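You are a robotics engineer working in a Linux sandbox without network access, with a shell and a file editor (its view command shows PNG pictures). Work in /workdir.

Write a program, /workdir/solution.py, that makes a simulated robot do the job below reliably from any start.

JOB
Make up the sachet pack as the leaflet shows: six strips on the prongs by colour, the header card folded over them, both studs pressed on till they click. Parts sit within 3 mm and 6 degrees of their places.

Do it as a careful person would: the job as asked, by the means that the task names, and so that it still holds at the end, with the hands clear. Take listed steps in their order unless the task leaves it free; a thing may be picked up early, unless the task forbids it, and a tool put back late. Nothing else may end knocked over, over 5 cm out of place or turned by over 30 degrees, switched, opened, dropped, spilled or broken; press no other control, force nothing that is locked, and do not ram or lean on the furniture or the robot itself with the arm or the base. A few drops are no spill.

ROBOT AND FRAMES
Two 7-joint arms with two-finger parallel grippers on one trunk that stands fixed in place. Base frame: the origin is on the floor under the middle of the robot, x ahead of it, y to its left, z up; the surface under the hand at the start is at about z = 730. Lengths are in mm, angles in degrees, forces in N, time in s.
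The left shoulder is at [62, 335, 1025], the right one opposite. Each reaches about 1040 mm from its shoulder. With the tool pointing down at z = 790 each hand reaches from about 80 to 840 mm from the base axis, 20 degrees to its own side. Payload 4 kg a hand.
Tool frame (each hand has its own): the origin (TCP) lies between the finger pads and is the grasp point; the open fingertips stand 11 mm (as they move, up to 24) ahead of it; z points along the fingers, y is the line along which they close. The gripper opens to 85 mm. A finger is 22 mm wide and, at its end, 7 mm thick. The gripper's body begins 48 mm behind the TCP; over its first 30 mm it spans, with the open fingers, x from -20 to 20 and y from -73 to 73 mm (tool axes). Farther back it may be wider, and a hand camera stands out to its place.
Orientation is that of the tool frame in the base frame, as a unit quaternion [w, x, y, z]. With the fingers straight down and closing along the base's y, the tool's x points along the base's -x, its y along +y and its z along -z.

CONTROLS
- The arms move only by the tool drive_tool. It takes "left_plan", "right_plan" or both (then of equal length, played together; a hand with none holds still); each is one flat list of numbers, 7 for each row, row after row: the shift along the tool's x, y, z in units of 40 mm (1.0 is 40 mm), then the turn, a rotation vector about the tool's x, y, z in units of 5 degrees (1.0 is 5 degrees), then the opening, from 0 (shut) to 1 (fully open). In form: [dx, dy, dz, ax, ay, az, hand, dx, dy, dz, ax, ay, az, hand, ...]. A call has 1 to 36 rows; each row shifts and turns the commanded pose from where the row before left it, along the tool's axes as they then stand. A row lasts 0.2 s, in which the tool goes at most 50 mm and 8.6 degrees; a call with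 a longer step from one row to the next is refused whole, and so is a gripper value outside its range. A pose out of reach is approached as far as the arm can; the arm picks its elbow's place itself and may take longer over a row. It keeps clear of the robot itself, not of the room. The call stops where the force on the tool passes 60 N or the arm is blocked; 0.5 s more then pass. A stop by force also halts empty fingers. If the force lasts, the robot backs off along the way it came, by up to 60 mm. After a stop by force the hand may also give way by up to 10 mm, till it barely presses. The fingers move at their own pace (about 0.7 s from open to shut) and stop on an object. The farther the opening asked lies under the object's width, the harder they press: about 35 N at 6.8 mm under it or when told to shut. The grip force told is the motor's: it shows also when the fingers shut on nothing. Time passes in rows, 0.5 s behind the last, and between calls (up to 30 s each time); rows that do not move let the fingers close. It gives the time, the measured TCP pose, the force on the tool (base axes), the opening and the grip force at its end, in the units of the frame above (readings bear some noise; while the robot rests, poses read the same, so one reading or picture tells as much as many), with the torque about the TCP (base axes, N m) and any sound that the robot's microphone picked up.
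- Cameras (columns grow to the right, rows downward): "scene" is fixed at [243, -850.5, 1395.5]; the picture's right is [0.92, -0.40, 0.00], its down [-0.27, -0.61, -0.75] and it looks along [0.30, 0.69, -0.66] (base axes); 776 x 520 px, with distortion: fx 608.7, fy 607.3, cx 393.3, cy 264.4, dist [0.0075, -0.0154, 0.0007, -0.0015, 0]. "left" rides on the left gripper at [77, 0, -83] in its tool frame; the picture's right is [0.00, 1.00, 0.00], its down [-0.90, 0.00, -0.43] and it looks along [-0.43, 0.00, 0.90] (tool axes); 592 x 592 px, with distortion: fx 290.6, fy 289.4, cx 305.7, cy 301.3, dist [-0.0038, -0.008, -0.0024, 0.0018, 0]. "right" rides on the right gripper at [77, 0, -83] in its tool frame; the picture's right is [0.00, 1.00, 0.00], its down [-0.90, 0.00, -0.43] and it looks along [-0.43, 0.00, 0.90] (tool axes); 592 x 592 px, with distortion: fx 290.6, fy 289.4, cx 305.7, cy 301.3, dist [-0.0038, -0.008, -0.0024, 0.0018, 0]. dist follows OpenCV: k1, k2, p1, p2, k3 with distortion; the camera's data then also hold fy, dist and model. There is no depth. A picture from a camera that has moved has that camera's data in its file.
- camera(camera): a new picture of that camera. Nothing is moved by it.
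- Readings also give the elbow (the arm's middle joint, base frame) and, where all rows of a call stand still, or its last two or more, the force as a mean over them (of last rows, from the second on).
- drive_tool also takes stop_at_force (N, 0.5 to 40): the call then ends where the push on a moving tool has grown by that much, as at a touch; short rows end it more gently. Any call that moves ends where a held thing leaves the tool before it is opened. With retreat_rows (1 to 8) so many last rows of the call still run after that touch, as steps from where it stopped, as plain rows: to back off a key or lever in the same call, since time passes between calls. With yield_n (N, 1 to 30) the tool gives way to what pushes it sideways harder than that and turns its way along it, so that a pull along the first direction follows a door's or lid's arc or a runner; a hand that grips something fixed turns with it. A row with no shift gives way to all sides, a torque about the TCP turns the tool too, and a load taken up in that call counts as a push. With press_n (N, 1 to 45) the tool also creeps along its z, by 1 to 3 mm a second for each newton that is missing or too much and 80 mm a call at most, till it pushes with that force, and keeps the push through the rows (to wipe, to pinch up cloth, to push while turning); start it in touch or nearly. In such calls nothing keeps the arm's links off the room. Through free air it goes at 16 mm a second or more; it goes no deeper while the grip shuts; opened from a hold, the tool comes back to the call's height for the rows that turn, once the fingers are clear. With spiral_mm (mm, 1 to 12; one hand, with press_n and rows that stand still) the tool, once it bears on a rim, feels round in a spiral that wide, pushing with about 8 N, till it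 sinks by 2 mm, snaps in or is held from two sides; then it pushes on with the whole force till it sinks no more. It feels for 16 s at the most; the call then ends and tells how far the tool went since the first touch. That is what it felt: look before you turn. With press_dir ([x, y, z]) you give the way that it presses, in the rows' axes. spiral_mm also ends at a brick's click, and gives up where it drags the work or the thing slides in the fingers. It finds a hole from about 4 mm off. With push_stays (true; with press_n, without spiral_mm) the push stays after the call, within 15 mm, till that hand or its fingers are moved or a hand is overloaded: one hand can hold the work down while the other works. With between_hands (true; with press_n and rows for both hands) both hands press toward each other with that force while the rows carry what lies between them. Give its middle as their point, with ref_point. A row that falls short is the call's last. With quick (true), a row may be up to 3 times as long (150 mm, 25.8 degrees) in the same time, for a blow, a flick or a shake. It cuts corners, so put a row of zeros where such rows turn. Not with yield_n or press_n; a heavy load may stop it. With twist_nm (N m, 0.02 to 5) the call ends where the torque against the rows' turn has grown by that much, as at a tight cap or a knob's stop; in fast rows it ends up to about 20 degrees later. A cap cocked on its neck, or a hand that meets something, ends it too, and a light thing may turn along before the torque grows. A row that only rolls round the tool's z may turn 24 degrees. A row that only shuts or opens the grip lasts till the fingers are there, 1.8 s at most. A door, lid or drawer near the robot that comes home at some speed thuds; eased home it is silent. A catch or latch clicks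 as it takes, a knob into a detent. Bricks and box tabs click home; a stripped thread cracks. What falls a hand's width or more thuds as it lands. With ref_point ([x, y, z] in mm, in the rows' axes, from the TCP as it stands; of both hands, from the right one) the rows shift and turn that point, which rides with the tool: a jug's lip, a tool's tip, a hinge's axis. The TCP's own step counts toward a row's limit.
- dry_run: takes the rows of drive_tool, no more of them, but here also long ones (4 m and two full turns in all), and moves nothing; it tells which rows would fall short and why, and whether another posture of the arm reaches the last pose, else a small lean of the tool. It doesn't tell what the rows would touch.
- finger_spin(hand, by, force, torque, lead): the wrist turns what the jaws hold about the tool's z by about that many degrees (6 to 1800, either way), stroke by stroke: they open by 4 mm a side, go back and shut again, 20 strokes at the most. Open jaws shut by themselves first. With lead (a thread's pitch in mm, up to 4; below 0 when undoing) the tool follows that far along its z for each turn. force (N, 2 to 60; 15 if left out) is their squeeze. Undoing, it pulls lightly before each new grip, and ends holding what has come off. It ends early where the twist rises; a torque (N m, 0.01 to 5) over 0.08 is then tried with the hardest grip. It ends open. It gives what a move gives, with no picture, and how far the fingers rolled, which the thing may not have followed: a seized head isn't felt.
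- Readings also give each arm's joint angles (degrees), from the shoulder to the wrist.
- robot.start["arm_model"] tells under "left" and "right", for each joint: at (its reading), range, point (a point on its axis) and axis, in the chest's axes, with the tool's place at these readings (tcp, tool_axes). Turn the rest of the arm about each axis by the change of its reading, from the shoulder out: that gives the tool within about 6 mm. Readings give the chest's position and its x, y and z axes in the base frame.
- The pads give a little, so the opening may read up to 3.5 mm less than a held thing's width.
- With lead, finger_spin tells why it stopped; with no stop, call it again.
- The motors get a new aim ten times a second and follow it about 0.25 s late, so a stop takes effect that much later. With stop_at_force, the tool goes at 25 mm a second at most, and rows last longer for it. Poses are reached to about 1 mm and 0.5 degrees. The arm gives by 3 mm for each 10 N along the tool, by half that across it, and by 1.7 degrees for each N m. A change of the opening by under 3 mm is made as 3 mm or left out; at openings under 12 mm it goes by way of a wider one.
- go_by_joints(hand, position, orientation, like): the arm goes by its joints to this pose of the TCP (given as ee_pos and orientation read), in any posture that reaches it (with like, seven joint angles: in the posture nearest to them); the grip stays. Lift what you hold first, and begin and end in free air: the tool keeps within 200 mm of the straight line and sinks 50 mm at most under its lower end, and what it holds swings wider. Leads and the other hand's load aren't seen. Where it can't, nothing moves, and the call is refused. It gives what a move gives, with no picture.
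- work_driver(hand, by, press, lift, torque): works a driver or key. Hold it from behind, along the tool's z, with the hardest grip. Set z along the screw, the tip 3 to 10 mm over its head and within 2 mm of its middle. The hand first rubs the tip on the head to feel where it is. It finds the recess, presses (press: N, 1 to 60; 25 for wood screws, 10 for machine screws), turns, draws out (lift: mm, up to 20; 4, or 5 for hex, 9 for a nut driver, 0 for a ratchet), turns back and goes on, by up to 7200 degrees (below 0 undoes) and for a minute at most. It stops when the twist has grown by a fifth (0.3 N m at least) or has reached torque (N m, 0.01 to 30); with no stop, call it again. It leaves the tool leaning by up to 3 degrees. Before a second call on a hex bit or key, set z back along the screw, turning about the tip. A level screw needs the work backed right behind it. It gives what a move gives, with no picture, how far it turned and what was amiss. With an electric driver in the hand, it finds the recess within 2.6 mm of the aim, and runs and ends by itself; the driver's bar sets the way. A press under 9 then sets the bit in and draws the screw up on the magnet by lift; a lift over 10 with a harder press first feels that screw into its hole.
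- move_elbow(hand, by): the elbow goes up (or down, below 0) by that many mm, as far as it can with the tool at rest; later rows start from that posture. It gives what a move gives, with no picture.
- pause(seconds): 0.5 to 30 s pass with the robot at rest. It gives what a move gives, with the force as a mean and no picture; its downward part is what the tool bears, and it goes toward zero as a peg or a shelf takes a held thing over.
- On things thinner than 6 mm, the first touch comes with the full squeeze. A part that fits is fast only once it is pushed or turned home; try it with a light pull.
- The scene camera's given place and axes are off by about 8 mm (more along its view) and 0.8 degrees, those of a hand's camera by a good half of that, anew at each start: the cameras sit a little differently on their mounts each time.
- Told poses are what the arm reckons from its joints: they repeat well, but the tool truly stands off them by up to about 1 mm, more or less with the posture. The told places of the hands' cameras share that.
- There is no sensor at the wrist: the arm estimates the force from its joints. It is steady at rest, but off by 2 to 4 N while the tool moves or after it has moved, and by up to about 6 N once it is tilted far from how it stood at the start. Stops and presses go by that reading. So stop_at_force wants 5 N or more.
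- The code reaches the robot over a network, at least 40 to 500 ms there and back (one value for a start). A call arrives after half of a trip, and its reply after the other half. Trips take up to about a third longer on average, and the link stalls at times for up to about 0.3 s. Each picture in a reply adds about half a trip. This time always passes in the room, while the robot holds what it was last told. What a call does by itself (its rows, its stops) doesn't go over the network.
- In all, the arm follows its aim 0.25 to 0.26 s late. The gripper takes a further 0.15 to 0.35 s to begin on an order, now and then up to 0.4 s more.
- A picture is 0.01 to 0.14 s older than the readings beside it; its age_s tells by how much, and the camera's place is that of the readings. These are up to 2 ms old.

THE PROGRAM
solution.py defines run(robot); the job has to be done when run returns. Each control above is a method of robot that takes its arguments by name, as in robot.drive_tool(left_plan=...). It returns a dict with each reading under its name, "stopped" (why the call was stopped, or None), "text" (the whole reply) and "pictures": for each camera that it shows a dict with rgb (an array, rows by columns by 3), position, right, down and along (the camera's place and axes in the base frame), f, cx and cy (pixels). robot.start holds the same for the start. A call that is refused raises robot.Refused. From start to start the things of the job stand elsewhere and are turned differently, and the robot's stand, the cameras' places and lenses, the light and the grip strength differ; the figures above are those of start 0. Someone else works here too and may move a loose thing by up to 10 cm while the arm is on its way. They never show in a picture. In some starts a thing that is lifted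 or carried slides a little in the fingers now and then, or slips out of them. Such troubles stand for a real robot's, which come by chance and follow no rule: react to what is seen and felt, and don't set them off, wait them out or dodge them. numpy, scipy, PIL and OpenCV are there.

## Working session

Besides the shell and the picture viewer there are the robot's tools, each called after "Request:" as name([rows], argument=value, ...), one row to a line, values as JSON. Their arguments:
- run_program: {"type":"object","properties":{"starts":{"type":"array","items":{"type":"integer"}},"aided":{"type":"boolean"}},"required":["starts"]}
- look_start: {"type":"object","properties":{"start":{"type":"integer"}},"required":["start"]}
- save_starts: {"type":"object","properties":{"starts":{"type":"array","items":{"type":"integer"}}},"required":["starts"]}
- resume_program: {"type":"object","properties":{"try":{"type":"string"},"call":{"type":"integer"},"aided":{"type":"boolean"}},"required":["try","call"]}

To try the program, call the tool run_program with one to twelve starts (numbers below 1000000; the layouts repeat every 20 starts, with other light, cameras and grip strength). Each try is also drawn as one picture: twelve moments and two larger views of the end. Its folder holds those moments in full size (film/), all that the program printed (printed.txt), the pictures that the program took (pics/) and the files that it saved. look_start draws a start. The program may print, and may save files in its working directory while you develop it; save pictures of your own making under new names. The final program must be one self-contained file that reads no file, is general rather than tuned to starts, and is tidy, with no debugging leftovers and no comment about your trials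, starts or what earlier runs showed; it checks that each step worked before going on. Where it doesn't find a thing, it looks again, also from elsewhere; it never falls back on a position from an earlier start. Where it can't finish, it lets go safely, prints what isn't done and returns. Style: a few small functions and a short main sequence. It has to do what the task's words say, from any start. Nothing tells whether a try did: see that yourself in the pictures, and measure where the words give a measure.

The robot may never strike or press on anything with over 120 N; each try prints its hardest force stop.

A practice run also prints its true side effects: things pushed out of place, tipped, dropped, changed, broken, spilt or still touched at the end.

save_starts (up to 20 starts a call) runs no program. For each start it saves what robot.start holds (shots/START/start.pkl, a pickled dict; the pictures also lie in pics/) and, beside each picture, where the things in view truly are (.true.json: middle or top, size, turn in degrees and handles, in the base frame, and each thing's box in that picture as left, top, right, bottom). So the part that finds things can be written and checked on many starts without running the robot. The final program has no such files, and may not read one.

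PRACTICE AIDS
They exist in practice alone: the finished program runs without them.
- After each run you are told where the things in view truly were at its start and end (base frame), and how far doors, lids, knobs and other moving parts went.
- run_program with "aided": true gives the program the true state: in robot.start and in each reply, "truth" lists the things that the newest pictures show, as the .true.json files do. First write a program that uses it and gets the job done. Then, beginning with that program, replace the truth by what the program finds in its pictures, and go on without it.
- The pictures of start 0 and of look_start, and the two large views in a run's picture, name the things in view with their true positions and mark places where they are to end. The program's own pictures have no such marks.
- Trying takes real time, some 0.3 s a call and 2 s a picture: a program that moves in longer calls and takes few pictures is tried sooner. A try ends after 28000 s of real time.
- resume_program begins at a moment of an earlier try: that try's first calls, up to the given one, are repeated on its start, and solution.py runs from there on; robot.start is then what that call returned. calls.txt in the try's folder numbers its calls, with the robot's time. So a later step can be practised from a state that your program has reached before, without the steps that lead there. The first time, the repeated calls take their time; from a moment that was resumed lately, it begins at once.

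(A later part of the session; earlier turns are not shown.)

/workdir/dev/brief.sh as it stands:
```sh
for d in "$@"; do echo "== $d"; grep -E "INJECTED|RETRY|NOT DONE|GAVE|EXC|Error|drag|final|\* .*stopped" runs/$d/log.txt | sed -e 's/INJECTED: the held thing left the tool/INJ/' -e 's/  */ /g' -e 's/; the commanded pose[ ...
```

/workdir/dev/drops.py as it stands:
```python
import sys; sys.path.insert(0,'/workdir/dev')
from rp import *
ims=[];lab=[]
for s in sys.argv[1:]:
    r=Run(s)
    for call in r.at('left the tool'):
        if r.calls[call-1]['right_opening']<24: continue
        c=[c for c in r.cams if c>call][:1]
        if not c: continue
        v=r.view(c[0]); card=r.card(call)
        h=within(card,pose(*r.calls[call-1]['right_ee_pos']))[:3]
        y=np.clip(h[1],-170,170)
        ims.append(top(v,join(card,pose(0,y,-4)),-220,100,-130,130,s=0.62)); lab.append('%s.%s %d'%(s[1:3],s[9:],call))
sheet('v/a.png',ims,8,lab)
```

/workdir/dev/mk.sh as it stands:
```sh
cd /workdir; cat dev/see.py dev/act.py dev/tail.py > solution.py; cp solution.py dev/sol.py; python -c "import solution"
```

Request:
run_program(starts=[1,2,3,4,5,6], aided=true)

```text
start 1: the program ran to its end; ended at 288 s after 214 calls; force stops 0; side effects: none; picture: runs/020_start1/film.png
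truly, at the start (base frame, mm): pepper strip middle [450.0, -105.0, 754.0], turned -90.0 degrees; pepper strip middle [450.0, -423.0, 754.0], turned -90.0 degrees; turmeric strip middle [450.0, -37.0, 754.0], turned -90.0 degrees; turmeric strip middle [450.0, -491.0, 754.0], turned -90.0 degrees; chilli strip middle [450.0, 31.0, 754.0], turned -90.0 degrees; chilli strip middle [450.0, -355.0, 754.0], turned -90.0 degrees; fastener stud middle [545.0, -147.0, 746.0], turned 171.0 degrees; fastener stud middle [542.0, -300.0, 746.0], turned -173.0 degrees; header card middle [476.0, -230.0, 764.0], turned -90.0 degrees; second sachet of the first chilli strip middle [402.0, 31.0, 754.0], turned to 0.0 degrees (shut -60.0, open 60.0); second sachet of the other chilli strip middle [402.0, -355.0, 754.0], turned to 0.0 degrees (shut -60.0, open 60.0); third sachet of the first chilli strip middle [362.0, 31.0, 754.0], turned to -0.0 degrees (shut -60.0, open 60.0); header card spine middle [501.0, -230.0, 755.0], turned to -0.0 degrees (shut 90.0, open 0.0); third sachet of the other chilli strip middle [362.0, -355.0, 754.0], turned to -0.0 degrees (shut -60.0, open 60.0); header card front middle [526.0, -230.0, 755.0], turned to -0.0 degrees (shut 90.0, open 0.0); second sachet of the other pepper strip middle [402.0, -423.0, 754.0], turned to 0.0 degrees (shut -60.0, open 60.0)
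truly, at the end (base frame, mm): pepper strip middle [459.0, -206.0, 765.0], turned -79.0 degrees; pepper strip middle [461.0, -257.0, 757.0], turned -86.0 degrees; turmeric strip middle [405.0, -234.0, 749.0], turned -90.0 degrees; turmeric strip middle [450.0, -491.0, 754.0], turned -90.0 degrees; chilli strip middle [450.0, 31.0, 754.0], turned -90.0 degrees; chilli strip middle [450.0, -355.0, 754.0], turned -90.0 degrees; fastener stud middle [545.0, -147.0, 746.0], turned 171.0 degrees; fastener stud middle [542.0, -300.0, 746.0], turned -173.0 degrees; second sachet of the first pepper strip middle [411.0, -211.0, 760.0], turned to -1.9 degrees (shut -60.0, open 60.0); second sachet of the other pepper strip middle [413.0, -260.0, 757.0], turned to 0.0 degrees (shut -60.0, open 60.0); header card middle [475.0, -230.0, 764.0], turned -90.0 degrees; third sachet of the other pepper strip middle [373.0, -263.0, 757.0], turned to -0.0 degrees (shut -60.0, open 60.0); third sachet of the first pepper strip middle [372.0, -216.0, 756.0], turned to -0.0 degrees (shut -60.0, open 60.0); header card spine middle [501.0, -230.0, 755.0], turned to -0.0 degrees (shut 90.0, open 0.0); last sachet of the other pepper strip middle [333.0, -266.0, 757.0], turned to 0.0 degrees (shut -60.0, open 60.0); second sachet of the first turmeric strip middle [357.0, -234.0, 749.0], turned to 0.0 degrees (shut -60.0, open 60.0)
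truly, parts that move: second sachet of the first chilli strip turns from -60 (shut) to 60 (open) degrees: 0 at the start, 0 to 0 on the way, 0 at the end; second sachet of the other chilli strip turns from -60 (shut) to 60 (open) degrees: 0 at the start, 0 to 0 on the way, 0 at the end; third sachet of the first chilli strip turns from -60 (shut) to 60 (open) degrees: -0 at the start, -0 to -0 on the way, -0 at the end; header card spine turns from 90 (shut) to 0 (open) degrees: -0 at the start, -0 to -0 on the way, -0 at the end; third sachet of the other chilli strip turns from -60 (shut) to 60 (open) degrees: -0 at the start, -0 to -0 on the way, -0 at the end; header card front turns from 90 (shut) to 0 (open) degrees: -0 at the start, -0 to -0 on the way, -0 at the end; second sachet of the other pepper strip turns from -60 (shut) to 60 (open) degrees: 0 at the start, -0.3 to 58.2 on the way, 0 at the end; kitchen scale tare button slides from 0 (shut) to 2 (open) mm: -0 at the start, -0 to -0 on the way, -0 at the end
Stopped, as the fingers did not get the strip. Not done: the left turmeric strip, the right turmeric strip, lining up the turmeric, the left chilli strip, the right chilli strip, lining up the chilli, the fold with the first stud, the second stud, the last check
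retries 16 injected 2

start 2: the program ran to its end; ended at 675 s after 434 calls; force stops 0; side effects: none; picture: runs/020_start2/film.png
truly, at the start (base frame, mm): pepper strip middle [450.0, -105.0, 754.0], turned -90.0 degrees; pepper strip middle [450.0, -423.0, 754.0], turned -90.0 degrees; turmeric strip middle [450.0, -37.0, 754.0], turned -90.0 degrees; turmeric strip middle [450.0, -491.0, 754.0], turned -90.0 degrees; chilli strip middle [450.0, 31.0, 754.0], turned -90.0 degrees; chilli strip middle [450.0, -355.0, 754.0], turned -90.0 degrees; fastener stud middle [547.0, -106.0, 746.0], turned -56.0 degrees; fastener stud middle [528.0, -307.0, 746.0], turned 30.0 degrees; header card front middle [526.0, -230.0, 755.0], turned to -0.0 degrees (shut 90.0, open 0.0); header card middle [476.0, -230.0, 764.0], turned -90.0 degrees; header card spine middle [501.0, -230.0, 755.0], turned to -0.0 degrees (shut 90.0, open 0.0); second sachet of the other chilli strip middle [402.0, -355.0, 754.0], turned to 0.0 degrees (shut -60.0, open 60.0); second sachet of the other pepper strip middle [402.0, -423.0, 754.0], turned to 0.0 degrees (shut -60.0, open 60.0); sachet pack leaflet middle [739.0, -182.0, 863.0], turned -81.0 degrees; third sachet of the other chilli strip middle [362.0, -355.0, 754.0], turned to -0.0 degrees (shut -60.0, open 60.0); sachet pack work board middle [405.0, -230.0, 744.0], turned -90.0 degrees
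truly, at the end (base frame, mm): pepper strip middle [460.0, -201.0, 762.0], turned -105.0 degrees; pepper strip middle [462.0, -266.0, 762.0], turned -63.0 degrees; turmeric strip middle [461.0, -197.0, 765.0], turned -119.0 degrees; chilli strip middle [459.0, -158.0, 742.0], turned -85.0 degrees; chilli strip middle [446.0, -230.0, 756.0], turned -90.0 degrees; fastener stud middle [547.0, -106.0, 746.0], turned -56.0 degrees; fastener stud middle [527.0, -284.0, 746.0], turned 23.0 degrees; header card middle [476.0, -231.0, 764.0], turned -90.0 degrees; second sachet of the first pepper strip middle [413.0, -191.0, 756.0], turned to -3.4 degrees (shut -60.0, open 60.0); second sachet of the other pepper strip middle [421.0, -287.0, 751.0], turned to 6.3 degrees (shut -60.0, open 60.0); second sachet of the first turmeric strip middle [419.0, -176.0, 755.0], turned to -2.3 degrees (shut -60.0, open 60.0); header card spine middle [501.0, -231.0, 755.0], turned to -0.0 degrees (shut 90.0, open 0.0); second sachet of the other chilli strip middle [399.0, -230.0, 747.0], turned to -15.0 degrees (shut -60.0, open 60.0); third sachet of the first pepper strip middle [374.0, -182.0, 753.0], turned to -0.0 degrees (shut -60.0, open 60.0); header card front middle [526.0, -231.0, 755.0], turned to -0.0 degrees (shut 90.0, open 0.0); third sachet of the other chilli strip middle [359.0, -230.0, 746.0], turned to -2.5 degrees (shut -60.0, open 60.0)
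truly, parts that move: header card front turns from 90 (shut) to 0 (open) degrees: -0 at the start, -0 to -0 on the way, -0 at the end; header card spine turns from 90 (shut) to 0 (open) degrees: -0 at the start, -0 to -0 on the way, -0 at the end; second sachet of the other chilli strip turns from -60 (shut) to 60 (open) degrees: 0 at the start, -36.7 to 57.6 on the way, -15 at the end; second sachet of the other pepper strip turns from -60 (shut) to 60 (open) degrees: 0 at the start, -7.5 to 57.8 on the way, 6.3 at the end; third sachet of the other chilli strip turns from -60 (shut) to 60 (open) degrees: -0 at the start, -10.2 to 16 on the way, -2.5 at the end; kitchen scale tare button slides from 0 (shut) to 2 (open) mm: -0 at the start, -0 to -0 on the way, -0 at the end; second sachet of the first pepper strip turns from -60 (shut) to 60 (open) degrees: 0 at the start, -16.6 to 57.7 on the way, -3.4 at the end; third sachet of the first pepper strip turns from -60 (shut) to 60 (open) degrees: -0 at the start, -9.6 to 16.1 on the way, -0 at the end
Stopped, as the fingers did not get round the strips. Not done: lining up the chilli, the fold with the first stud, the second stud, the last check
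retries 25 injected 5

start 3: the program ran to its end; ended at 370 s after 204 calls; force stops 0; side effects: none; picture: runs/020_start3/film.png
truly, at the start (base frame, mm): pepper strip middle [450.0, -105.0, 754.0], turned -90.0 degrees; pepper strip middle [450.0, -423.0, 754.0], turned -90.0 degrees; turmeric strip middle [450.0, -37.0, 754.0], turned -90.0 degrees; turmeric strip middle [450.0, -491.0, 754.0], turned -90.0 degrees; chilli strip middle [450.0, 31.0, 754.0], turned -90.0 degrees; chilli strip middle [450.0, -355.0, 754.0], turned -90.0 degrees; fastener stud middle [557.0, -64.0, 746.0], turned -53.0 degrees; fastener stud middle [566.0, -301.0, 746.0], turned -44.0 degrees; second sachet of the other chilli strip middle [402.0, -355.0, 754.0], turned to 0.0 degrees (shut -60.0, open 60.0); second sachet of the other pepper strip middle [402.0, -423.0, 754.0], turned to 0.0 degrees (shut -60.0, open 60.0); header card middle [476.0, -230.0, 764.0], turned -90.0 degrees; header card spine middle [501.0, -230.0, 755.0], turned to -0.0 degrees (shut 90.0, open 0.0); third sachet of the other chilli strip middle [362.0, -355.0, 754.0], turned to -0.0 degrees (shut -60.0, open 60.0); header card front middle [526.0, -230.0, 755.0], turned to -0.0 degrees (shut 90.0, open 0.0); third sachet of the other pepper strip middle [362.0, -423.0, 754.0], turned to -0.0 degrees (shut -60.0, open 60.0); second sachet of the other turmeric strip middle [402.0, -491.0, 754.0], turned to 0.0 degrees (shut -60.0, open 60.0)
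truly, at the end (base frame, mm): pepper strip middle [447.0, -181.0, 755.0], turned 106.0 degrees; pepper strip middle [450.0, -423.0, 754.0], turned -90.0 degrees; turmeric strip middle [450.0, -37.0, 754.0], turned -90.0 degrees; turmeric strip middle [450.0, -491.0, 754.0], turned -90.0 degrees; chilli strip middle [450.0, 31.0, 754.0], turned -90.0 degrees; chilli strip middle [450.0, -355.0, 754.0], turned -90.0 degrees; fastener stud middle [557.0, -64.0, 746.0], turned -53.0 degrees; fastener stud middle [566.0, -301.0, 746.0], turned -44.0 degrees; header card middle [476.0, -230.0, 764.0], turned -90.0 degrees; second sachet of the first pepper strip middle [400.0, -191.0, 755.0], turned to -12.7 degrees (shut -60.0, open 60.0); header card spine middle [501.0, -230.0, 755.0], turned to -0.0 degrees (shut 90.0, open 0.0); third sachet of the first pepper strip middle [360.0, -192.0, 755.0], turned to -4.2 degrees (shut -60.0, open 60.0); header card front middle [527.0, -230.0, 755.0], turned to -0.0 degrees (shut 90.0, open 0.0); sachet pack work board middle [405.0, -230.0, 744.0], turned -90.0 degrees; second sachet of the other chilli strip middle [402.0, -355.0, 754.0], turned to 0.0 degrees (shut -60.0, open 60.0); last sachet of the first pepper strip middle [320.0, -192.0, 755.0], turned to -0.0 degrees (shut -60.0, open 60.0)
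truly, parts that move: second sachet of the other chilli strip turns from -60 (shut) to 60 (open) degrees: 0 at the start, 0 to 0 on the way, 0 at the end; second sachet of the other pepper strip turns from -60 (shut) to 60 (open) degrees: 0 at the start, 0 to 0 on the way, 0 at the end; header card spine turns from 90 (shut) to 0 (open) degrees: -0 at the start, -0 to -0 on the way, -0 at the end; third sachet of the other chilli strip turns from -60 (shut) to 60 (open) degrees: -0 at the start, -0 to -0 on the way, -0 at the end; header card front turns from 90 (shut) to 0 (open) degrees: -0 at the start, -0 to -0 on the way, -0 at the end; third sachet of the other pepper strip turns from -60 (shut) to 60 (open) degrees: -0 at the start, -0 to -0 on the way, -0 at the end; second sachet of the other turmeric strip turns from -60 (shut) to 60 (open) degrees: 0 at the start, 0 to 0 on the way, 0 at the end; kitchen scale tare button slides from 0 (shut) to 2 (open) mm: -0 at the start, -0 to -0 on the way, -0 at the end
Stopped, as the strip is no longer where it was. Not done: the left pepper strip, the right pepper strip, lining up the pepper, the left turmeric strip, the right turmeric strip, lining up the turmeric, the left chilli strip, the right chilli strip, lining up the chilli, the fold with the first stud, the second stud, the last check
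retries 15 injected 1

start 4: the program ran to its end; ended at 396 s after 267 calls; force stops 0; side effects: none; picture: runs/020_start4/film.png
truly, at the start (base frame, mm): pepper strip middle [450.0, -55.0, 754.0], turned -90.0 degrees; pepper strip middle [450.0, -373.0, 754.0], turned -90.0 degrees; turmeric strip middle [450.0, 13.0, 754.0], turned -90.0 degrees; turmeric strip middle [450.0, -441.0, 754.0], turned -90.0 degrees; chilli strip middle [450.0, 81.0, 754.0], turned -90.0 degrees; chilli strip middle [450.0, -305.0, 754.0], turned -90.0 degrees; fastener stud middle [530.0, -61.0, 746.0], turned 168.0 degrees; fastener stud middle [563.0, -294.0, 746.0], turned 14.0 degrees; second sachet of the first chilli strip middle [402.0, 81.0, 754.0], turned to 0.0 degrees (shut -60.0, open 60.0); second sachet of the first turmeric strip middle [402.0, 13.0, 754.0], turned to 0.0 degrees (shut -60.0, open 60.0); third sachet of the first chilli strip middle [362.0, 81.0, 754.0], turned to -0.0 degrees (shut -60.0, open 60.0); third sachet of the first turmeric strip middle [362.0, 13.0, 754.0], turned to -0.0 degrees (shut -60.0, open 60.0); last sachet of the first chilli strip middle [322.0, 81.0, 754.0], turned to 0.0 degrees (shut -60.0, open 60.0); second sachet of the first pepper strip middle [402.0, -55.0, 754.0], turned to 0.0 degrees (shut -60.0, open 60.0); header card middle [476.0, -180.0, 764.0], turned -90.0 degrees; last sachet of the first turmeric strip middle [322.0, 13.0, 754.0], turned to 0.0 degrees (shut -60.0, open 60.0)
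truly, at the end (base frame, mm): pepper strip middle [461.0, -154.0, 757.0], turned -93.0 degrees; pepper strip middle [461.0, -205.0, 757.0], turned -90.0 degrees; turmeric strip middle [460.0, -151.0, 761.0], turned -95.0 degrees; turmeric strip middle [461.0, -205.0, 761.0], turned -90.0 degrees; chilli strip middle [457.0, -176.0, 762.0], turned -85.0 degrees; chilli strip middle [450.0, -305.0, 754.0], turned -90.0 degrees; fastener stud middle [530.0, -61.0, 746.0], turned 168.0 degrees; fastener stud middle [563.0, -294.0, 746.0], turned 14.0 degrees; second sachet of the other turmeric strip middle [413.0, -205.0, 761.0], turned to 0.0 degrees (shut -60.0, open 60.0); second sachet of the other pepper strip middle [413.0, -206.0, 757.0], turned to 0.0 degrees (shut -60.0, open 60.0); third sachet of the other turmeric strip middle [373.0, -205.0, 761.0], turned to -0.0 degrees (shut -60.0, open 60.0); third sachet of the other pepper strip middle [373.0, -206.0, 757.0], turned to -0.0 degrees (shut -60.0, open 60.0); header card middle [476.0, -180.0, 764.0], turned -89.0 degrees; second sachet of the other chilli strip middle [402.0, -305.0, 754.0], turned to 0.0 degrees (shut -60.0, open 60.0); second sachet of the first chilli strip middle [410.0, -178.0, 756.0], turned to -3.3 degrees (shut -60.0, open 60.0); second sachet of the first turmeric strip middle [413.0, -147.0, 761.0], turned to 0.0 degrees (shut -60.0, open 60.0)
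truly, parts that move: second sachet of the first chilli strip turns from -60 (shut) to 60 (open) degrees: 0 at the start, -3.6 to 58.2 on the way, -3.3 at the end; second sachet of the first turmeric strip turns from -60 (shut) to 60 (open) degrees: 0 at the start, -0.1 to 57.7 on the way, 0 at the end; third sachet of the first chilli strip turns from -60 (shut) to 60 (open) degrees: -0 at the start, -0.1 to 16.2 on the way, -0 at the end; third sachet of the first turmeric strip turns from -60 (shut) to 60 (open) degrees: -0 at the start, -12.6 to 16 on the way, -0 at the end; last sachet of the first chilli strip turns from -60 (shut) to 60 (open) degrees: 0 at the start, 0 to 3.3 on the way, 3.3 at the end; second sachet of the first pepper strip turns from -60 (shut) to 60 (open) degrees: 0 at the start, -0.2 to 53.5 on the way, 0 at the end; last sachet of the first turmeric strip turns from -60 (shut) to 60 (open) degrees: 0 at the start, 0 to 10.5 on the way, 0 at the end; kitchen scale tare button slides from 0 (shut) to 2 (open) mm: -0 at the start, -0 to -0 on the way, -0 at the end
Stopped, as the fingers did not get the strip. Not done: the left chilli strip, the right chilli strip, lining up the chilli, the fold with the first stud, the second stud, the last check
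retries 15 injected 2

start 5: the program ran to its end; ended at 847 s after 507 calls; force stops 0; side effects: none; picture: runs/020_start5/film.png
truly, at the start (base frame, mm): pepper strip middle [450.0, -55.0, 754.0], turned -90.0 degrees; pepper strip middle [450.0, -373.0, 754.0], turned -90.0 degrees; turmeric strip middle [450.0, 13.0, 754.0], turned -90.0 degrees; turmeric strip middle [450.0, -441.0, 754.0], turned -90.0 degrees; chilli strip middle [450.0, 81.0, 754.0], turned -90.0 degrees; chilli strip middle [450.0, -305.0, 754.0], turned -90.0 degrees; fastener stud middle [577.0, -22.0, 746.0], turned 102.0 degrees; fastener stud middle [495.0, -255.0, 746.0], turned 151.0 degrees; second sachet of the first chilli strip middle [402.0, 81.0, 754.0], turned to 0.0 degrees (shut -60.0, open 60.0); third sachet of the first chilli strip middle [362.0, 81.0, 754.0], turned to -0.0 degrees (shut -60.0, open 60.0); header card middle [476.0, -180.0, 764.0], turned -90.0 degrees; second sachet of the first turmeric strip middle [402.0, 13.0, 754.0], turned to 0.0 degrees (shut -60.0, open 60.0); header card spine middle [501.0, -180.0, 755.0], turned to -0.0 degrees (shut 90.0, open 0.0); last sachet of the first chilli strip middle [322.0, 81.0, 754.0], turned to 0.0 degrees (shut -60.0, open 60.0); third sachet of the first turmeric strip middle [362.0, 13.0, 754.0], turned to -0.0 degrees (shut -60.0, open 60.0); header card front middle [526.0, -180.0, 755.0], turned to -0.0 degrees (shut 90.0, open 0.0)
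truly, at the end (base frame, mm): pepper strip middle [461.0, -154.0, 757.0], turned -90.0 degrees; pepper strip middle [461.0, -206.0, 757.0], turned -90.0 degrees; turmeric strip middle [461.0, -154.0, 761.0], turned -90.0 degrees; turmeric strip middle [461.0, -206.0, 761.0], turned -90.0 degrees; chilli strip middle [461.0, -154.0, 765.0], turned -90.0 degrees; chilli strip middle [461.0, -206.0, 765.0], turned -90.0 degrees; fastener stud middle [536.0, -289.0, 748.0], turned 87.0 degrees; fastener stud middle [480.0, -206.0, 776.0], turned -166.0 degrees; second sachet of the other chilli strip middle [413.0, -206.0, 765.0], turned to 0.0 degrees (shut -60.0, open 60.0); second sachet of the other turmeric strip middle [413.0, -206.0, 761.0], turned to 0.0 degrees (shut -60.0, open 60.0); third sachet of the other chilli strip middle [373.0, -206.0, 765.0], turned to -0.0 degrees (shut -60.0, open 60.0); header card front middle [479.0, -180.0, 769.0], turned to 100.7 degrees (shut 90.0, open 0.0); second sachet of the other pepper strip middle [413.0, -206.0, 757.0], turned to 0.0 degrees (shut -60.0, open 60.0); third sachet of the other turmeric strip middle [373.0, -206.0, 761.0], turned to -0.0 degrees (shut -60.0, open 60.0); second sachet of the first chilli strip middle [413.0, -153.0, 765.0], turned to 0.0 degrees (shut -60.0, open 60.0); third sachet of the other pepper strip middle [373.0, -206.0, 757.0], turned to -0.0 degrees (shut -60.0, open 60.0)
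truly, parts that move: second sachet of the first chilli strip turns from -60 (shut) to 60 (open) degrees: 0 at the start, -5.4 to 58.8 on the way, 0 at the end; third sachet of the first chilli strip turns from -60 (shut) to 60 (open) degrees: -0 at the start, -10.6 to 16.6 on the way, -0 at the end; second sachet of the first turmeric strip turns from -60 (shut) to 60 (open) degrees: 0 at the start, -5.2 to 57.8 on the way, 0 at the end; header card spine turns from 90 (shut) to 0 (open) degrees: -0 at the start, -0 to 97.6 on the way, 77.7 at the end; last sachet of the first chilli strip turns from -60 (shut) to 60 (open) degrees: 0 at the start, 0 to 3.4 on the way, 3.2 at the end; third sachet of the first turmeric strip turns from -60 (shut) to 60 (open) degrees: -0 at the start, -9.7 to 16.1 on the way, -0 at the end; header card front turns from 90 (shut) to 0 (open) degrees: -0 at the start, -0 to 102.8 on the way, 100.7 at the end; kitchen scale tare button slides from 0 (shut) to 2 (open) mm: -0 at the start, -0 to -0 on the way, -0 at the end
Stopped, as the flap is not down. Not done: the second stud, the last check
retries 22 injected 7

start 6: the program ran to its end; ended at 306 s after 192 calls; force stops 0; side effects: none; picture: runs/020_start6/film.png
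truly, at the start (base frame, mm): pepper strip middle [450.0, -105.0, 754.0], turned -90.0 degrees; pepper strip middle [450.0, -423.0, 754.0], turned -90.0 degrees; turmeric strip middle [450.0, -37.0, 754.0], turned -90.0 degrees; turmeric strip middle [450.0, -491.0, 754.0], turned -90.0 degrees; chilli strip middle [450.0, 31.0, 754.0], turned -90.0 degrees; chilli strip middle [450.0, -355.0, 754.0], turned -90.0 degrees; fastener stud middle [546.0, -60.0, 746.0], turned 156.0 degrees; fastener stud middle [509.0, -355.0, 746.0], turned -103.0 degrees; second sachet of the first chilli strip middle [402.0, 31.0, 754.0], turned to 0.0 degrees (shut -60.0, open 60.0); third sachet of the first chilli strip middle [362.0, 31.0, 754.0], turned to -0.0 degrees (shut -60.0, open 60.0); header card middle [476.0, -230.0, 764.0], turned -90.0 degrees; second sachet of the first turmeric strip middle [402.0, -37.0, 754.0], turned to 0.0 degrees (shut -60.0, open 60.0); kitchen scale tare button middle [564.0, 395.0, 779.0], slid to -0.0 (shut 0.0, open 2.0); header card spine middle [501.0, -230.0, 755.0], turned to -0.0 degrees (shut 90.0, open 0.0); last sachet of the first chilli strip middle [322.0, 31.0, 754.0], turned to 0.0 degrees (shut -60.0, open 60.0); header card front middle [526.0, -230.0, 755.0], turned to -0.0 degrees (shut 90.0, open 0.0)
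truly, at the end (base frame, mm): pepper strip middle [460.0, -204.0, 757.0], turned -90.0 degrees; pepper strip middle [426.0, -244.0, 755.0], turned 91.0 degrees; turmeric strip middle [450.0, -37.0, 754.0], turned -90.0 degrees; turmeric strip middle [450.0, -491.0, 754.0], turned -90.0 degrees; chilli strip middle [450.0, 31.0, 754.0], turned -90.0 degrees; chilli strip middle [450.0, -355.0, 754.0], turned -90.0 degrees; fastener stud middle [546.0, -60.0, 746.0], turned 156.0 degrees; fastener stud middle [509.0, -355.0, 746.0], turned -103.0 degrees; header card middle [476.0, -230.0, 764.0], turned -90.0 degrees; second sachet of the first pepper strip middle [412.0, -204.0, 757.0], turned to 0.0 degrees (shut -60.0, open 60.0); second sachet of the other pepper strip middle [378.0, -244.0, 755.0], turned to -1.2 degrees (shut -60.0, open 60.0); third sachet of the first pepper strip middle [372.0, -204.0, 757.0], turned to -0.0 degrees (shut -60.0, open 60.0); header card spine middle [501.0, -230.0, 755.0], turned to -0.0 degrees (shut 90.0, open 0.0); third sachet of the other pepper strip middle [338.0, -242.0, 755.0], turned to -1.7 degrees (shut -60.0, open 60.0); header card front middle [526.0, -230.0, 755.0], turned to -0.0 degrees (shut 90.0, open 0.0); last sachet of the first pepper strip middle [332.0, -204.0, 757.0], turned to 0.0 degrees (shut -60.0, open 60.0)
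truly, parts that move: second sachet of the first chilli strip turns from -60 (shut) to 60 (open) degrees: 0 at the start, 0 to 0 on the way, 0 at the end; third sachet of the first chilli strip turns from -60 (shut) to 60 (open) degrees: -0 at the start, -0 to -0 on the way, -0 at the end; second sachet of the first turmeric strip turns from -60 (shut) to 60 (open) degrees: 0 at the start, 0 to 0 on the way, 0 at the end; kitchen scale tare button slides from 0 (shut) to 2 (open) mm: -0 at the start, -0 to -0 on the way, -0 at the end; header card spine turns from 90 (shut) to 0 (open) degrees: -0 at the start, -0 to -0 on the way, -0 at the end; last sachet of the first chilli strip turns from -60 (shut) to 60 (open) degrees: 0 at the start, 0 to 0 on the way, 0 at the end; header card front turns from 90 (shut) to 0 (open) degrees: -0 at the start, -0 to -0 on the way, -0 at the end; second sachet of the other chilli strip turns from -60 (shut) to 60 (open) degrees: 0 at the start, 0 to 0 on the way, 0 at the end
Stopped, as the strip is no longer where it was. Not done: the right pepper strip, lining up the pepper, the left turmeric strip, the right turmeric strip, lining up the turmeric, the left chilli strip, the right chilli strip, lining up the chilli, the fold with the first stud, the second stud, the last check
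retries 15 injected 1
```

```bash
cd /workdir; for s in 1 2 3 4 5 6; do sh dev/brief.sh 020_start$s | uniq -f1 -c | cut -c1-140 | head -32; done; python dev/drops.py 020_start1 020_start2 020_start3 020_start4 020_start5 020_start6
```

```text
      1 == 020_start1
      1 38 * [] INJ [404.0, -204.3, 862.1]
      1 109 * ['heard: thud'] INJ [374.4, -204.4, 906.3]
      1 110 * [] stopped in row 27 : touch [373.9, -206.2, 782.6]
      2 118 RETRY the strip is no longer where it was
      2 132 RETRY the fingers did not get the strip
      2 146 RETRY the strip is no longer where it was
      1 160 RETRY the fingers did not get the strip
      3 167 RETRY the strip is no longer where it was
      2 188 RETRY the fingers did not get the strip
      1 202 RETRY the strip is no longer where it was
      1 209 RETRY the fingers did not get the strip
      1 212 NOT DONE the fingers did not get the strip
      1 == 020_start2
      1 65 * [] stopped in row 6 : touch [447.9, -257.2, 782.1]
      1 115 * ['heard: thud'] INJ [405.8, -375.1, 906.8]
      1 116 * [] stopped in row 28 : touch [406.8, -374.9, 779.8]
      1 132 * ['heard: thud'] INJ [453.6, -335.8, 906.6]
      1 133 * [] stopped in row 28 : touch [453.7, -335.8, 779.8]
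      1 149 * ['heard: thud'] INJ [458.4, -334.0, 906.4]
      1 150 * [] stopped in row 28 : touch [458.1, -333.2, 780.1]
      1 219 * [] INJ [447.4, -255.8, 817.0]
      1 220 * [] stopped in row 10 : touch [447.5, -255.0, 783.5]
      2 230 RETRY the strip is no longer where it was
      1 269 RETRY the strip is not on its prong
      1 287 * ['heard: thud'] INJ [374.0, -256.2, 906.6]
      1 288 * [] stopped in row 27 : touch [373.5, -257.1, 785.7]
      1 299 * [] stopped in row 13 : touch [413.1, -302.8, 768.1]
      1 299 drag [ 0.65 -53.77 11.96 15.12 -21.11 -2.27] 13.10 [ 48. -86. 0. 0.12 0. 0. ]
      1 300 RETRY the fingers did not get the strip
      1 310 * [] stopped in row 13 : touch [443.6, -306.1, 768.0]
      1 310 drag [ 33.66 -66.95 -13. 6.8 0. 0. ] 13.00 [ 48. -86. 0. 0. 0. 0.]
      1 311 RETRY the fingers did not get the strip
      1 335 RETRY the fingers did not get round the strips
      1 340 * [] stopped in row 6 : touch [439.3, -203.9, 780.3]
      3 340 RETRY the fingers did not get round the strips
      1 358 RETRY the strips did not come into line
      1 373 RETRY a strip is not in its place
      1 383 * [] stopped in row 6 : touch [439.2, -255.2, 781.0]
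      1 383 RETRY the fingers did not get round the strips
      1 388 * [] stopped in row 6 : touch [440.9, -204.0, 783.8]
      1 388 RETRY the fingers did not get round the strips
      1 393 * [] stopped in row 6 : touch [439.8, -204.1, 783.0]
      1 393 RETRY the fingers did not get round the strips
      1 398 * [] stopped in row 6 : touch [439.5, -203.4, 782.0]
      1 == 020_start3
      1 39 * ['heard: thud'] INJ [383.9, -203.3, 877.4]
     14 58 RETRY the strip is no longer where it was
      1 202 NOT DONE the strip is no longer where it was
      1 == 020_start4
      1 62 * [] stopped in row 6 : touch [446.4, -206.4, 781.3]
      1 144 * ['heard: thud'] INJ [392.5, -152.3, 877.7]
      1 145 * [] stopped in row 21 : touch [392.6, -152.1, 786.7]
      1 160 * ['heard: thud'] stopped in row 6 : the held thing left the tool [396.7, -103.3, 889.4]
      1 176 * [] INJ [446.0, -152.5, 817.5]
      1 177 * [] stopped in row 8 : touch [446.2, -153.0, 788.3]
     12 185 RETRY the fingers did not get the strip
      1 265 NOT DONE the fingers did not get the strip
      1 == 020_start5
      1 40 * [] stopped in row 6 : touch [447.9, -154.8, 781.5]
      1 57 * ['heard: thud'] INJ [374.4, -206.2, 907.5]
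      1 58 * [] stopped in row 28 : touch [375.1, -207.4, 779.6]
      1 73 RETRY the fingers did not get the strip
      1 175 * ['heard: thud'] stopped in row 4 : the held thing left the tool [416.7, 0.3, 906.6]
      1 189 * ['heard: thud'] stopped in row 6 : the held thing left the tool [490.0, 37.8, 899.4]
      1 226 * [] INJ [437.8, -205.9, 831.2]
      1 227 * [] stopped in row 12 : touch [438.3, -205.7, 789.0]
      1 304 * [] INJ [481.7, -207.8, 807.2]
      1 323 * [] INJ [536.3, -291.4, 778.8]
      1 324 * [] stopped in row 3 : touch [536.6, -291.4, 775.7]
      1 360 * [] INJ [481.3, -153.7, 821.8]
      1 381 * [] INJ [509.0, -221.8, 822.1]
      1 399 * [] INJ [481.8, -154.7, 821.8]
      1 421 * [] stopped in row 4 : touch [481.5, -154.3, 804.4]
      1 423 * [] stopped in row 3 : it sank and bears again, or is held from two sides [490.6, -150.4, 797.1]
      1 427 RETRY the stud did not click
      1 437 RETRY the stud is no longer where it was
      1 442 RETRY the flap is not down
      3 452 RETRY the stud is no longer where it was
      6 477 RETRY the flap is not down
      1 505 NOT DONE the flap is not down
      1 == 020_start6
      1 59 * ['heard: thud'] INJ [403.0, -255.3, 862.1]
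     14 70 RETRY the strip is no longer where it was
      1 190 NOT DONE the strip is no longer where it was
```

View /workdir/v/a.png

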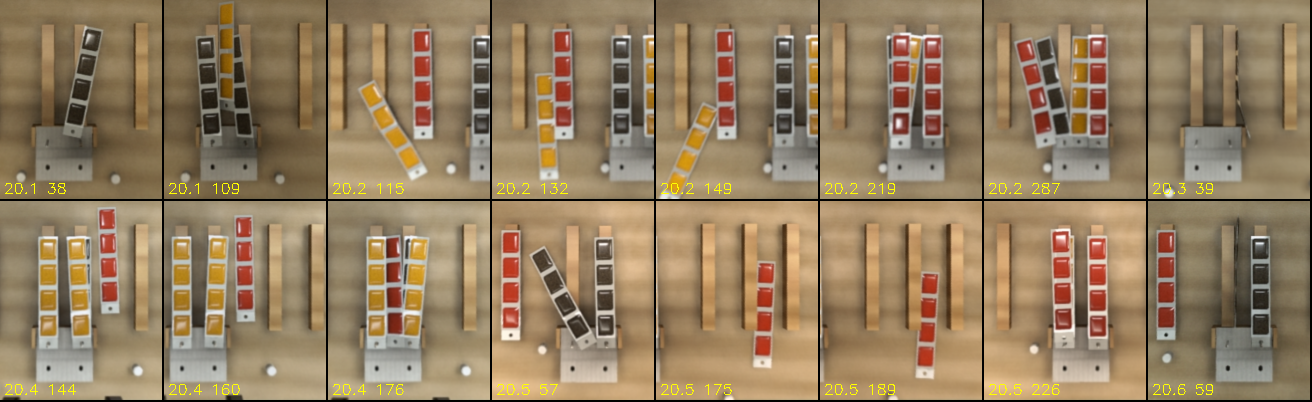

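```bash
cd /workdir; sed -i 's/^INJECT = .*/INJECT = dict(strip=0, stud=0)/' dev/tail.py; sh dev/mk.sh; ls runs/020_start1
```

```text
calls.pkl
calls.txt
film
film.png
log.txt
pics
printed.txt
solution.py
```

Request:
run_program(starts=[110,111,113,114,115,116,117,118,119,100])

```text
start 110: the program ran to its end; ended at 459 s after 261 calls; force stops 0; side effects: none; picture: runs/021_start110/film.png
truly, at the start (base frame, mm): pepper strip middle [450.0, -155.0, 754.0], turned -90.0 degrees; pepper strip middle [450.0, -473.0, 754.0], turned -90.0 degrees; turmeric strip middle [450.0, -87.0, 754.0], turned -90.0 degrees; turmeric strip middle [450.0, -541.0, 754.0], turned -90.0 degrees; chilli strip middle [450.0, -19.0, 754.0], turned -90.0 degrees; chilli strip middle [450.0, -405.0, 754.0], turned -90.0 degrees; fastener stud middle [530.0, -180.0, 746.0], turned -90.0 degrees; fastener stud middle [554.0, -407.0, 746.0], turned -61.0 degrees; second sachet of the first chilli strip middle [402.0, -19.0, 754.0], turned to 0.0 degrees (shut -60.0, open 60.0); third sachet of the first chilli strip middle [362.0, -19.0, 754.0], turned to -0.0 degrees (shut -60.0, open 60.0); header card middle [476.0, -280.0, 764.0], turned -90.0 degrees; header card spine middle [501.0, -280.0, 755.0], turned to -0.0 degrees (shut 90.0, open 0.0); last sachet of the first chilli strip middle [322.0, -19.0, 754.0], turned to 0.0 degrees (shut -60.0, open 60.0); second sachet of the other chilli strip middle [402.0, -405.0, 754.0], turned to 0.0 degrees (shut -60.0, open 60.0); header card front middle [526.0, -280.0, 755.0], turned to -0.0 degrees (shut 90.0, open 0.0); second sachet of the first turmeric strip middle [402.0, -87.0, 754.0], turned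 to 0.0 degrees (shut -60.0, open 60.0)
truly, at the end (base frame, mm): pepper strip middle [460.0, -253.0, 757.0], turned -90.0 degrees; pepper strip middle [460.0, -305.0, 757.0], turned -91.0 degrees; turmeric strip middle [460.0, -253.0, 761.0], turned -91.0 degrees; turmeric strip middle [460.0, -305.0, 761.0], turned -90.0 degrees; chilli strip middle [460.0, -253.0, 765.0], turned -91.0 degrees; chilli strip middle [460.0, -305.0, 765.0], turned -90.0 degrees; fastener stud middle [480.0, -254.0, 776.0], turned -90.0 degrees; fastener stud middle [480.0, -306.0, 776.0], turned -61.0 degrees; second sachet of the first chilli strip middle [412.0, -253.0, 765.0], turned to 0.0 degrees (shut -60.0, open 60.0); header card front middle [475.0, -280.0, 769.0], turned to 83.3 degrees (shut 90.0, open 0.0); second sachet of the first turmeric strip middle [412.0, -253.0, 761.0], turned to 0.0 degrees (shut -60.0, open 60.0); second sachet of the other chilli strip middle [412.0, -305.0, 765.0], turned to 0.0 degrees (shut -60.0, open 60.0); third sachet of the first chilli strip middle [372.0, -252.0, 765.0], turned to -0.0 degrees (shut -60.0, open 60.0); second sachet of the first pepper strip middle [412.0, -253.0, 757.0], turned to 0.0 degrees (shut -60.0, open 60.0); second sachet of the other turmeric strip middle [412.0, -305.0, 761.0], turned to 0.0 degrees (shut -60.0, open 60.0); third sachet of the first turmeric strip middle [372.0, -252.0, 761.0], turned to -0.0 degrees (shut -60.0, open 60.0)
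truly, parts that move: second sachet of the first chilli strip turns from -60 (shut) to 60 (open) degrees: 0 at the start, -7.9 to 59.1 on the way, 0 at the end; third sachet of the first chilli strip turns from -60 (shut) to 60 (open) degrees: -0 at the start, -9.7 to 16.8 on the way, -0 at the end; header card spine turns from 90 (shut) to 0 (open) degrees: -0 at the start, -0.5 to 97.5 on the way, 95.5 at the end; last sachet of the first chilli strip turns from -60 (shut) to 60 (open) degrees: 0 at the start, 0 to 3.4 on the way, 3.4 at the end; second sachet of the other chilli strip turns from -60 (shut) to 60 (open) degrees: 0 at the start, -0.8 to 57.6 on the way, 0 at the end; header card front turns from 90 (shut) to 0 (open) degrees: -0 at the start, -0 to 100.9 on the way, 83.3 at the end; second sachet of the first turmeric strip turns from -60 (shut) to 60 (open) degrees: 0 at the start, -7.7 to 57.8 on the way, 0 at the end; kitchen scale tare button slides from 0 (shut) to 2 (open) mm: -0 at the start, -0 to -0 on the way, -0 at the end
retries 0 injected 0

start 111: the program ran to its end; ended at 396 s after 270 calls; force stops 0; side effects: none; picture: runs/021_start111/film.png
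truly, at the start (base frame, mm): pepper strip middle [450.0, -105.0, 754.0], turned -90.0 degrees; pepper strip middle [450.0, -423.0, 754.0], turned -90.0 degrees; turmeric strip middle [450.0, -37.0, 754.0], turned -90.0 degrees; turmeric strip middle [450.0, -491.0, 754.0], turned -90.0 degrees; chilli strip middle [450.0, 31.0, 754.0], turned -90.0 degrees; chilli strip middle [450.0, -355.0, 754.0], turned -90.0 degrees; fastener stud middle [542.0, -61.0, 746.0], turned 45.0 degrees; fastener stud middle [574.0, -246.0, 746.0], turned -155.0 degrees; header card middle [476.0, -230.0, 764.0], turned -90.0 degrees; second sachet of the other chilli strip middle [402.0, -355.0, 754.0], turned to 0.0 degrees (shut -60.0, open 60.0); header card spine middle [501.0, -230.0, 755.0], turned to -0.0 degrees (shut 90.0, open 0.0); third sachet of the other chilli strip middle [362.0, -355.0, 754.0], turned to -0.0 degrees (shut -60.0, open 60.0); header card front middle [526.0, -230.0, 755.0], turned to -0.0 degrees (shut 90.0, open 0.0); second sachet of the other pepper strip middle [402.0, -423.0, 754.0], turned to 0.0 degrees (shut -60.0, open 60.0); sachet pack work board middle [405.0, -230.0, 744.0], turned -90.0 degrees; last sachet of the other chilli strip middle [322.0, -355.0, 754.0], turned to 0.0 degrees (shut -60.0, open 60.0)
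truly, at the end (base frame, mm): pepper strip middle [460.0, -203.0, 757.0], turned -90.0 degrees; pepper strip middle [461.0, -255.0, 757.0], turned -90.0 degrees; turmeric strip middle [461.0, -203.0, 761.0], turned -90.0 degrees; turmeric strip middle [461.0, -255.0, 761.0], turned -90.0 degrees; chilli strip middle [461.0, -202.0, 765.0], turned -93.0 degrees; chilli strip middle [461.0, -255.0, 765.0], turned -90.0 degrees; fastener stud middle [480.0, -204.0, 776.0], turned 46.0 degrees; fastener stud middle [480.0, -256.0, 776.0], turned -154.0 degrees; second sachet of the other chilli strip middle [413.0, -255.0, 765.0], turned to 0.0 degrees (shut -60.0, open 60.0); header card front middle [476.0, -230.0, 769.0], turned to 86.4 degrees (shut 90.0, open 0.0); second sachet of the other turmeric strip middle [413.0, -255.0, 761.0], turned to 0.0 degrees (shut -60.0, open 60.0); second sachet of the first chilli strip middle [413.0, -200.0, 765.0], turned to 0.0 degrees (shut -60.0, open 60.0); third sachet of the other chilli strip middle [373.0, -254.0, 765.0], turned to 0.0 degrees (shut -60.0, open 60.0); second sachet of the first turmeric strip middle [413.0, -203.0, 761.0], turned to 0.0 degrees (shut -60.0, open 60.0); second sachet of the other pepper strip middle [413.0, -255.0, 757.0], turned to 0.0 degrees (shut -60.0, open 60.0); third sachet of the other turmeric strip middle [373.0, -254.0, 761.0], turned to 0.0 degrees (shut -60.0, open 60.0)
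truly, parts that move: second sachet of the other chilli strip turns from -60 (shut) to 60 (open) degrees: 0 at the start, -0.6 to 57.5 on the way, 0 at the end; header card spine turns from 90 (shut) to 0 (open) degrees: -0 at the start, -0 to 97.5 on the way, 92.6 at the end; third sachet of the other chilli strip turns from -60 (shut) to 60 (open) degrees: -0 at the start, -9.4 to 16 on the way, 0 at the end; header card front turns from 90 (shut) to 0 (open) degrees: -0 at the start, -0 to 96.8 on the way, 86.4 at the end; second sachet of the other pepper strip turns from -60 (shut) to 60 (open) degrees: 0 at the start, -0.5 to 57.7 on the way, 0 at the end; last sachet of the other chilli strip turns from -60 (shut) to 60 (open) degrees: 0 at the start, 0 to 3.3 on the way, 3.3 at the end; kitchen scale tare button slides from 0 (shut) to 2 (open) mm: -0 at the start, -0 to -0 on the way, -0 at the end; second sachet of the first pepper strip turns from -60 (shut) to 60 (open) degrees: 0 at the start, -1.3 to 57.5 on the way, 0 at the end
retries 0 injected 0

start 113: the program ran to its end; ended at 375 s after 285 calls; force stops 0; side effects: none; picture: runs/021_start113/film.png
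truly, at the start (base frame, mm): pepper strip middle [450.0, -55.0, 754.0], turned -90.0 degrees; pepper strip middle [450.0, -373.0, 754.0], turned -90.0 degrees; turmeric strip middle [450.0, 13.0, 754.0], turned -90.0 degrees; turmeric strip middle [450.0, -441.0, 754.0], turned -90.0 degrees; chilli strip middle [450.0, 81.0, 754.0], turned -90.0 degrees; chilli strip middle [450.0, -305.0, 754.0], turned -90.0 degrees; fastener stud middle [516.0, -38.0, 746.0], turned -12.0 degrees; fastener stud middle [546.0, -329.0, 746.0], turned 91.0 degrees; header card middle [476.0, -180.0, 764.0], turned -90.0 degrees; header card spine middle [501.0, -180.0, 755.0], turned to -0.0 degrees (shut 90.0, open 0.0); header card front middle [526.0, -180.0, 755.0], turned to -0.0 degrees (shut 90.0, open 0.0); second sachet of the other chilli strip middle [402.0, -305.0, 754.0], turned to 0.0 degrees (shut -60.0, open 60.0); sachet pack work board middle [405.0, -180.0, 744.0], turned -90.0 degrees; third sachet of the other chilli strip middle [362.0, -305.0, 754.0], turned to -0.0 degrees (shut -60.0, open 60.0); second sachet of the other pepper strip middle [402.0, -373.0, 754.0], turned to 0.0 degrees (shut -60.0, open 60.0); sachet pack leaflet middle [744.0, -180.0, 863.0], turned -95.0 degrees
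truly, at the end (base frame, mm): pepper strip middle [460.0, -153.0, 757.0], turned -89.0 degrees; pepper strip middle [460.0, -206.0, 757.0], turned -89.0 degrees; turmeric strip middle [461.0, -153.0, 761.0], turned -90.0 degrees; turmeric strip middle [461.0, -207.0, 761.0], turned -90.0 degrees; chilli strip middle [461.0, -153.0, 765.0], turned -89.0 degrees; chilli strip middle [461.0, -206.0, 765.0], turned -90.0 degrees; fastener stud middle [480.0, -154.0, 776.0], turned -11.0 degrees; fastener stud middle [480.0, -206.0, 776.0], turned 91.0 degrees; second sachet of the other chilli strip middle [412.0, -207.0, 765.0], turned to 0.0 degrees (shut -60.0, open 60.0); second sachet of the other turmeric strip middle [413.0, -207.0, 761.0], turned to 0.0 degrees (shut -60.0, open 60.0); header card front middle [476.0, -180.0, 769.0], turned to 88.7 degrees (shut 90.0, open 0.0); third sachet of the other chilli strip middle [372.0, -207.0, 765.0], turned to -0.0 degrees (shut -60.0, open 60.0); second sachet of the other pepper strip middle [412.0, -207.0, 757.0], turned to 0.0 degrees (shut -60.0, open 60.0); third sachet of the other turmeric strip middle [373.0, -207.0, 761.0], turned to -0.0 degrees (shut -60.0, open 60.0); second sachet of the first chilli strip middle [413.0, -154.0, 765.0], turned to 0.0 degrees (shut -60.0, open 60.0); third sachet of the other pepper strip middle [372.0, -208.0, 757.0], turned to -0.0 degrees (shut -60.0, open 60.0)
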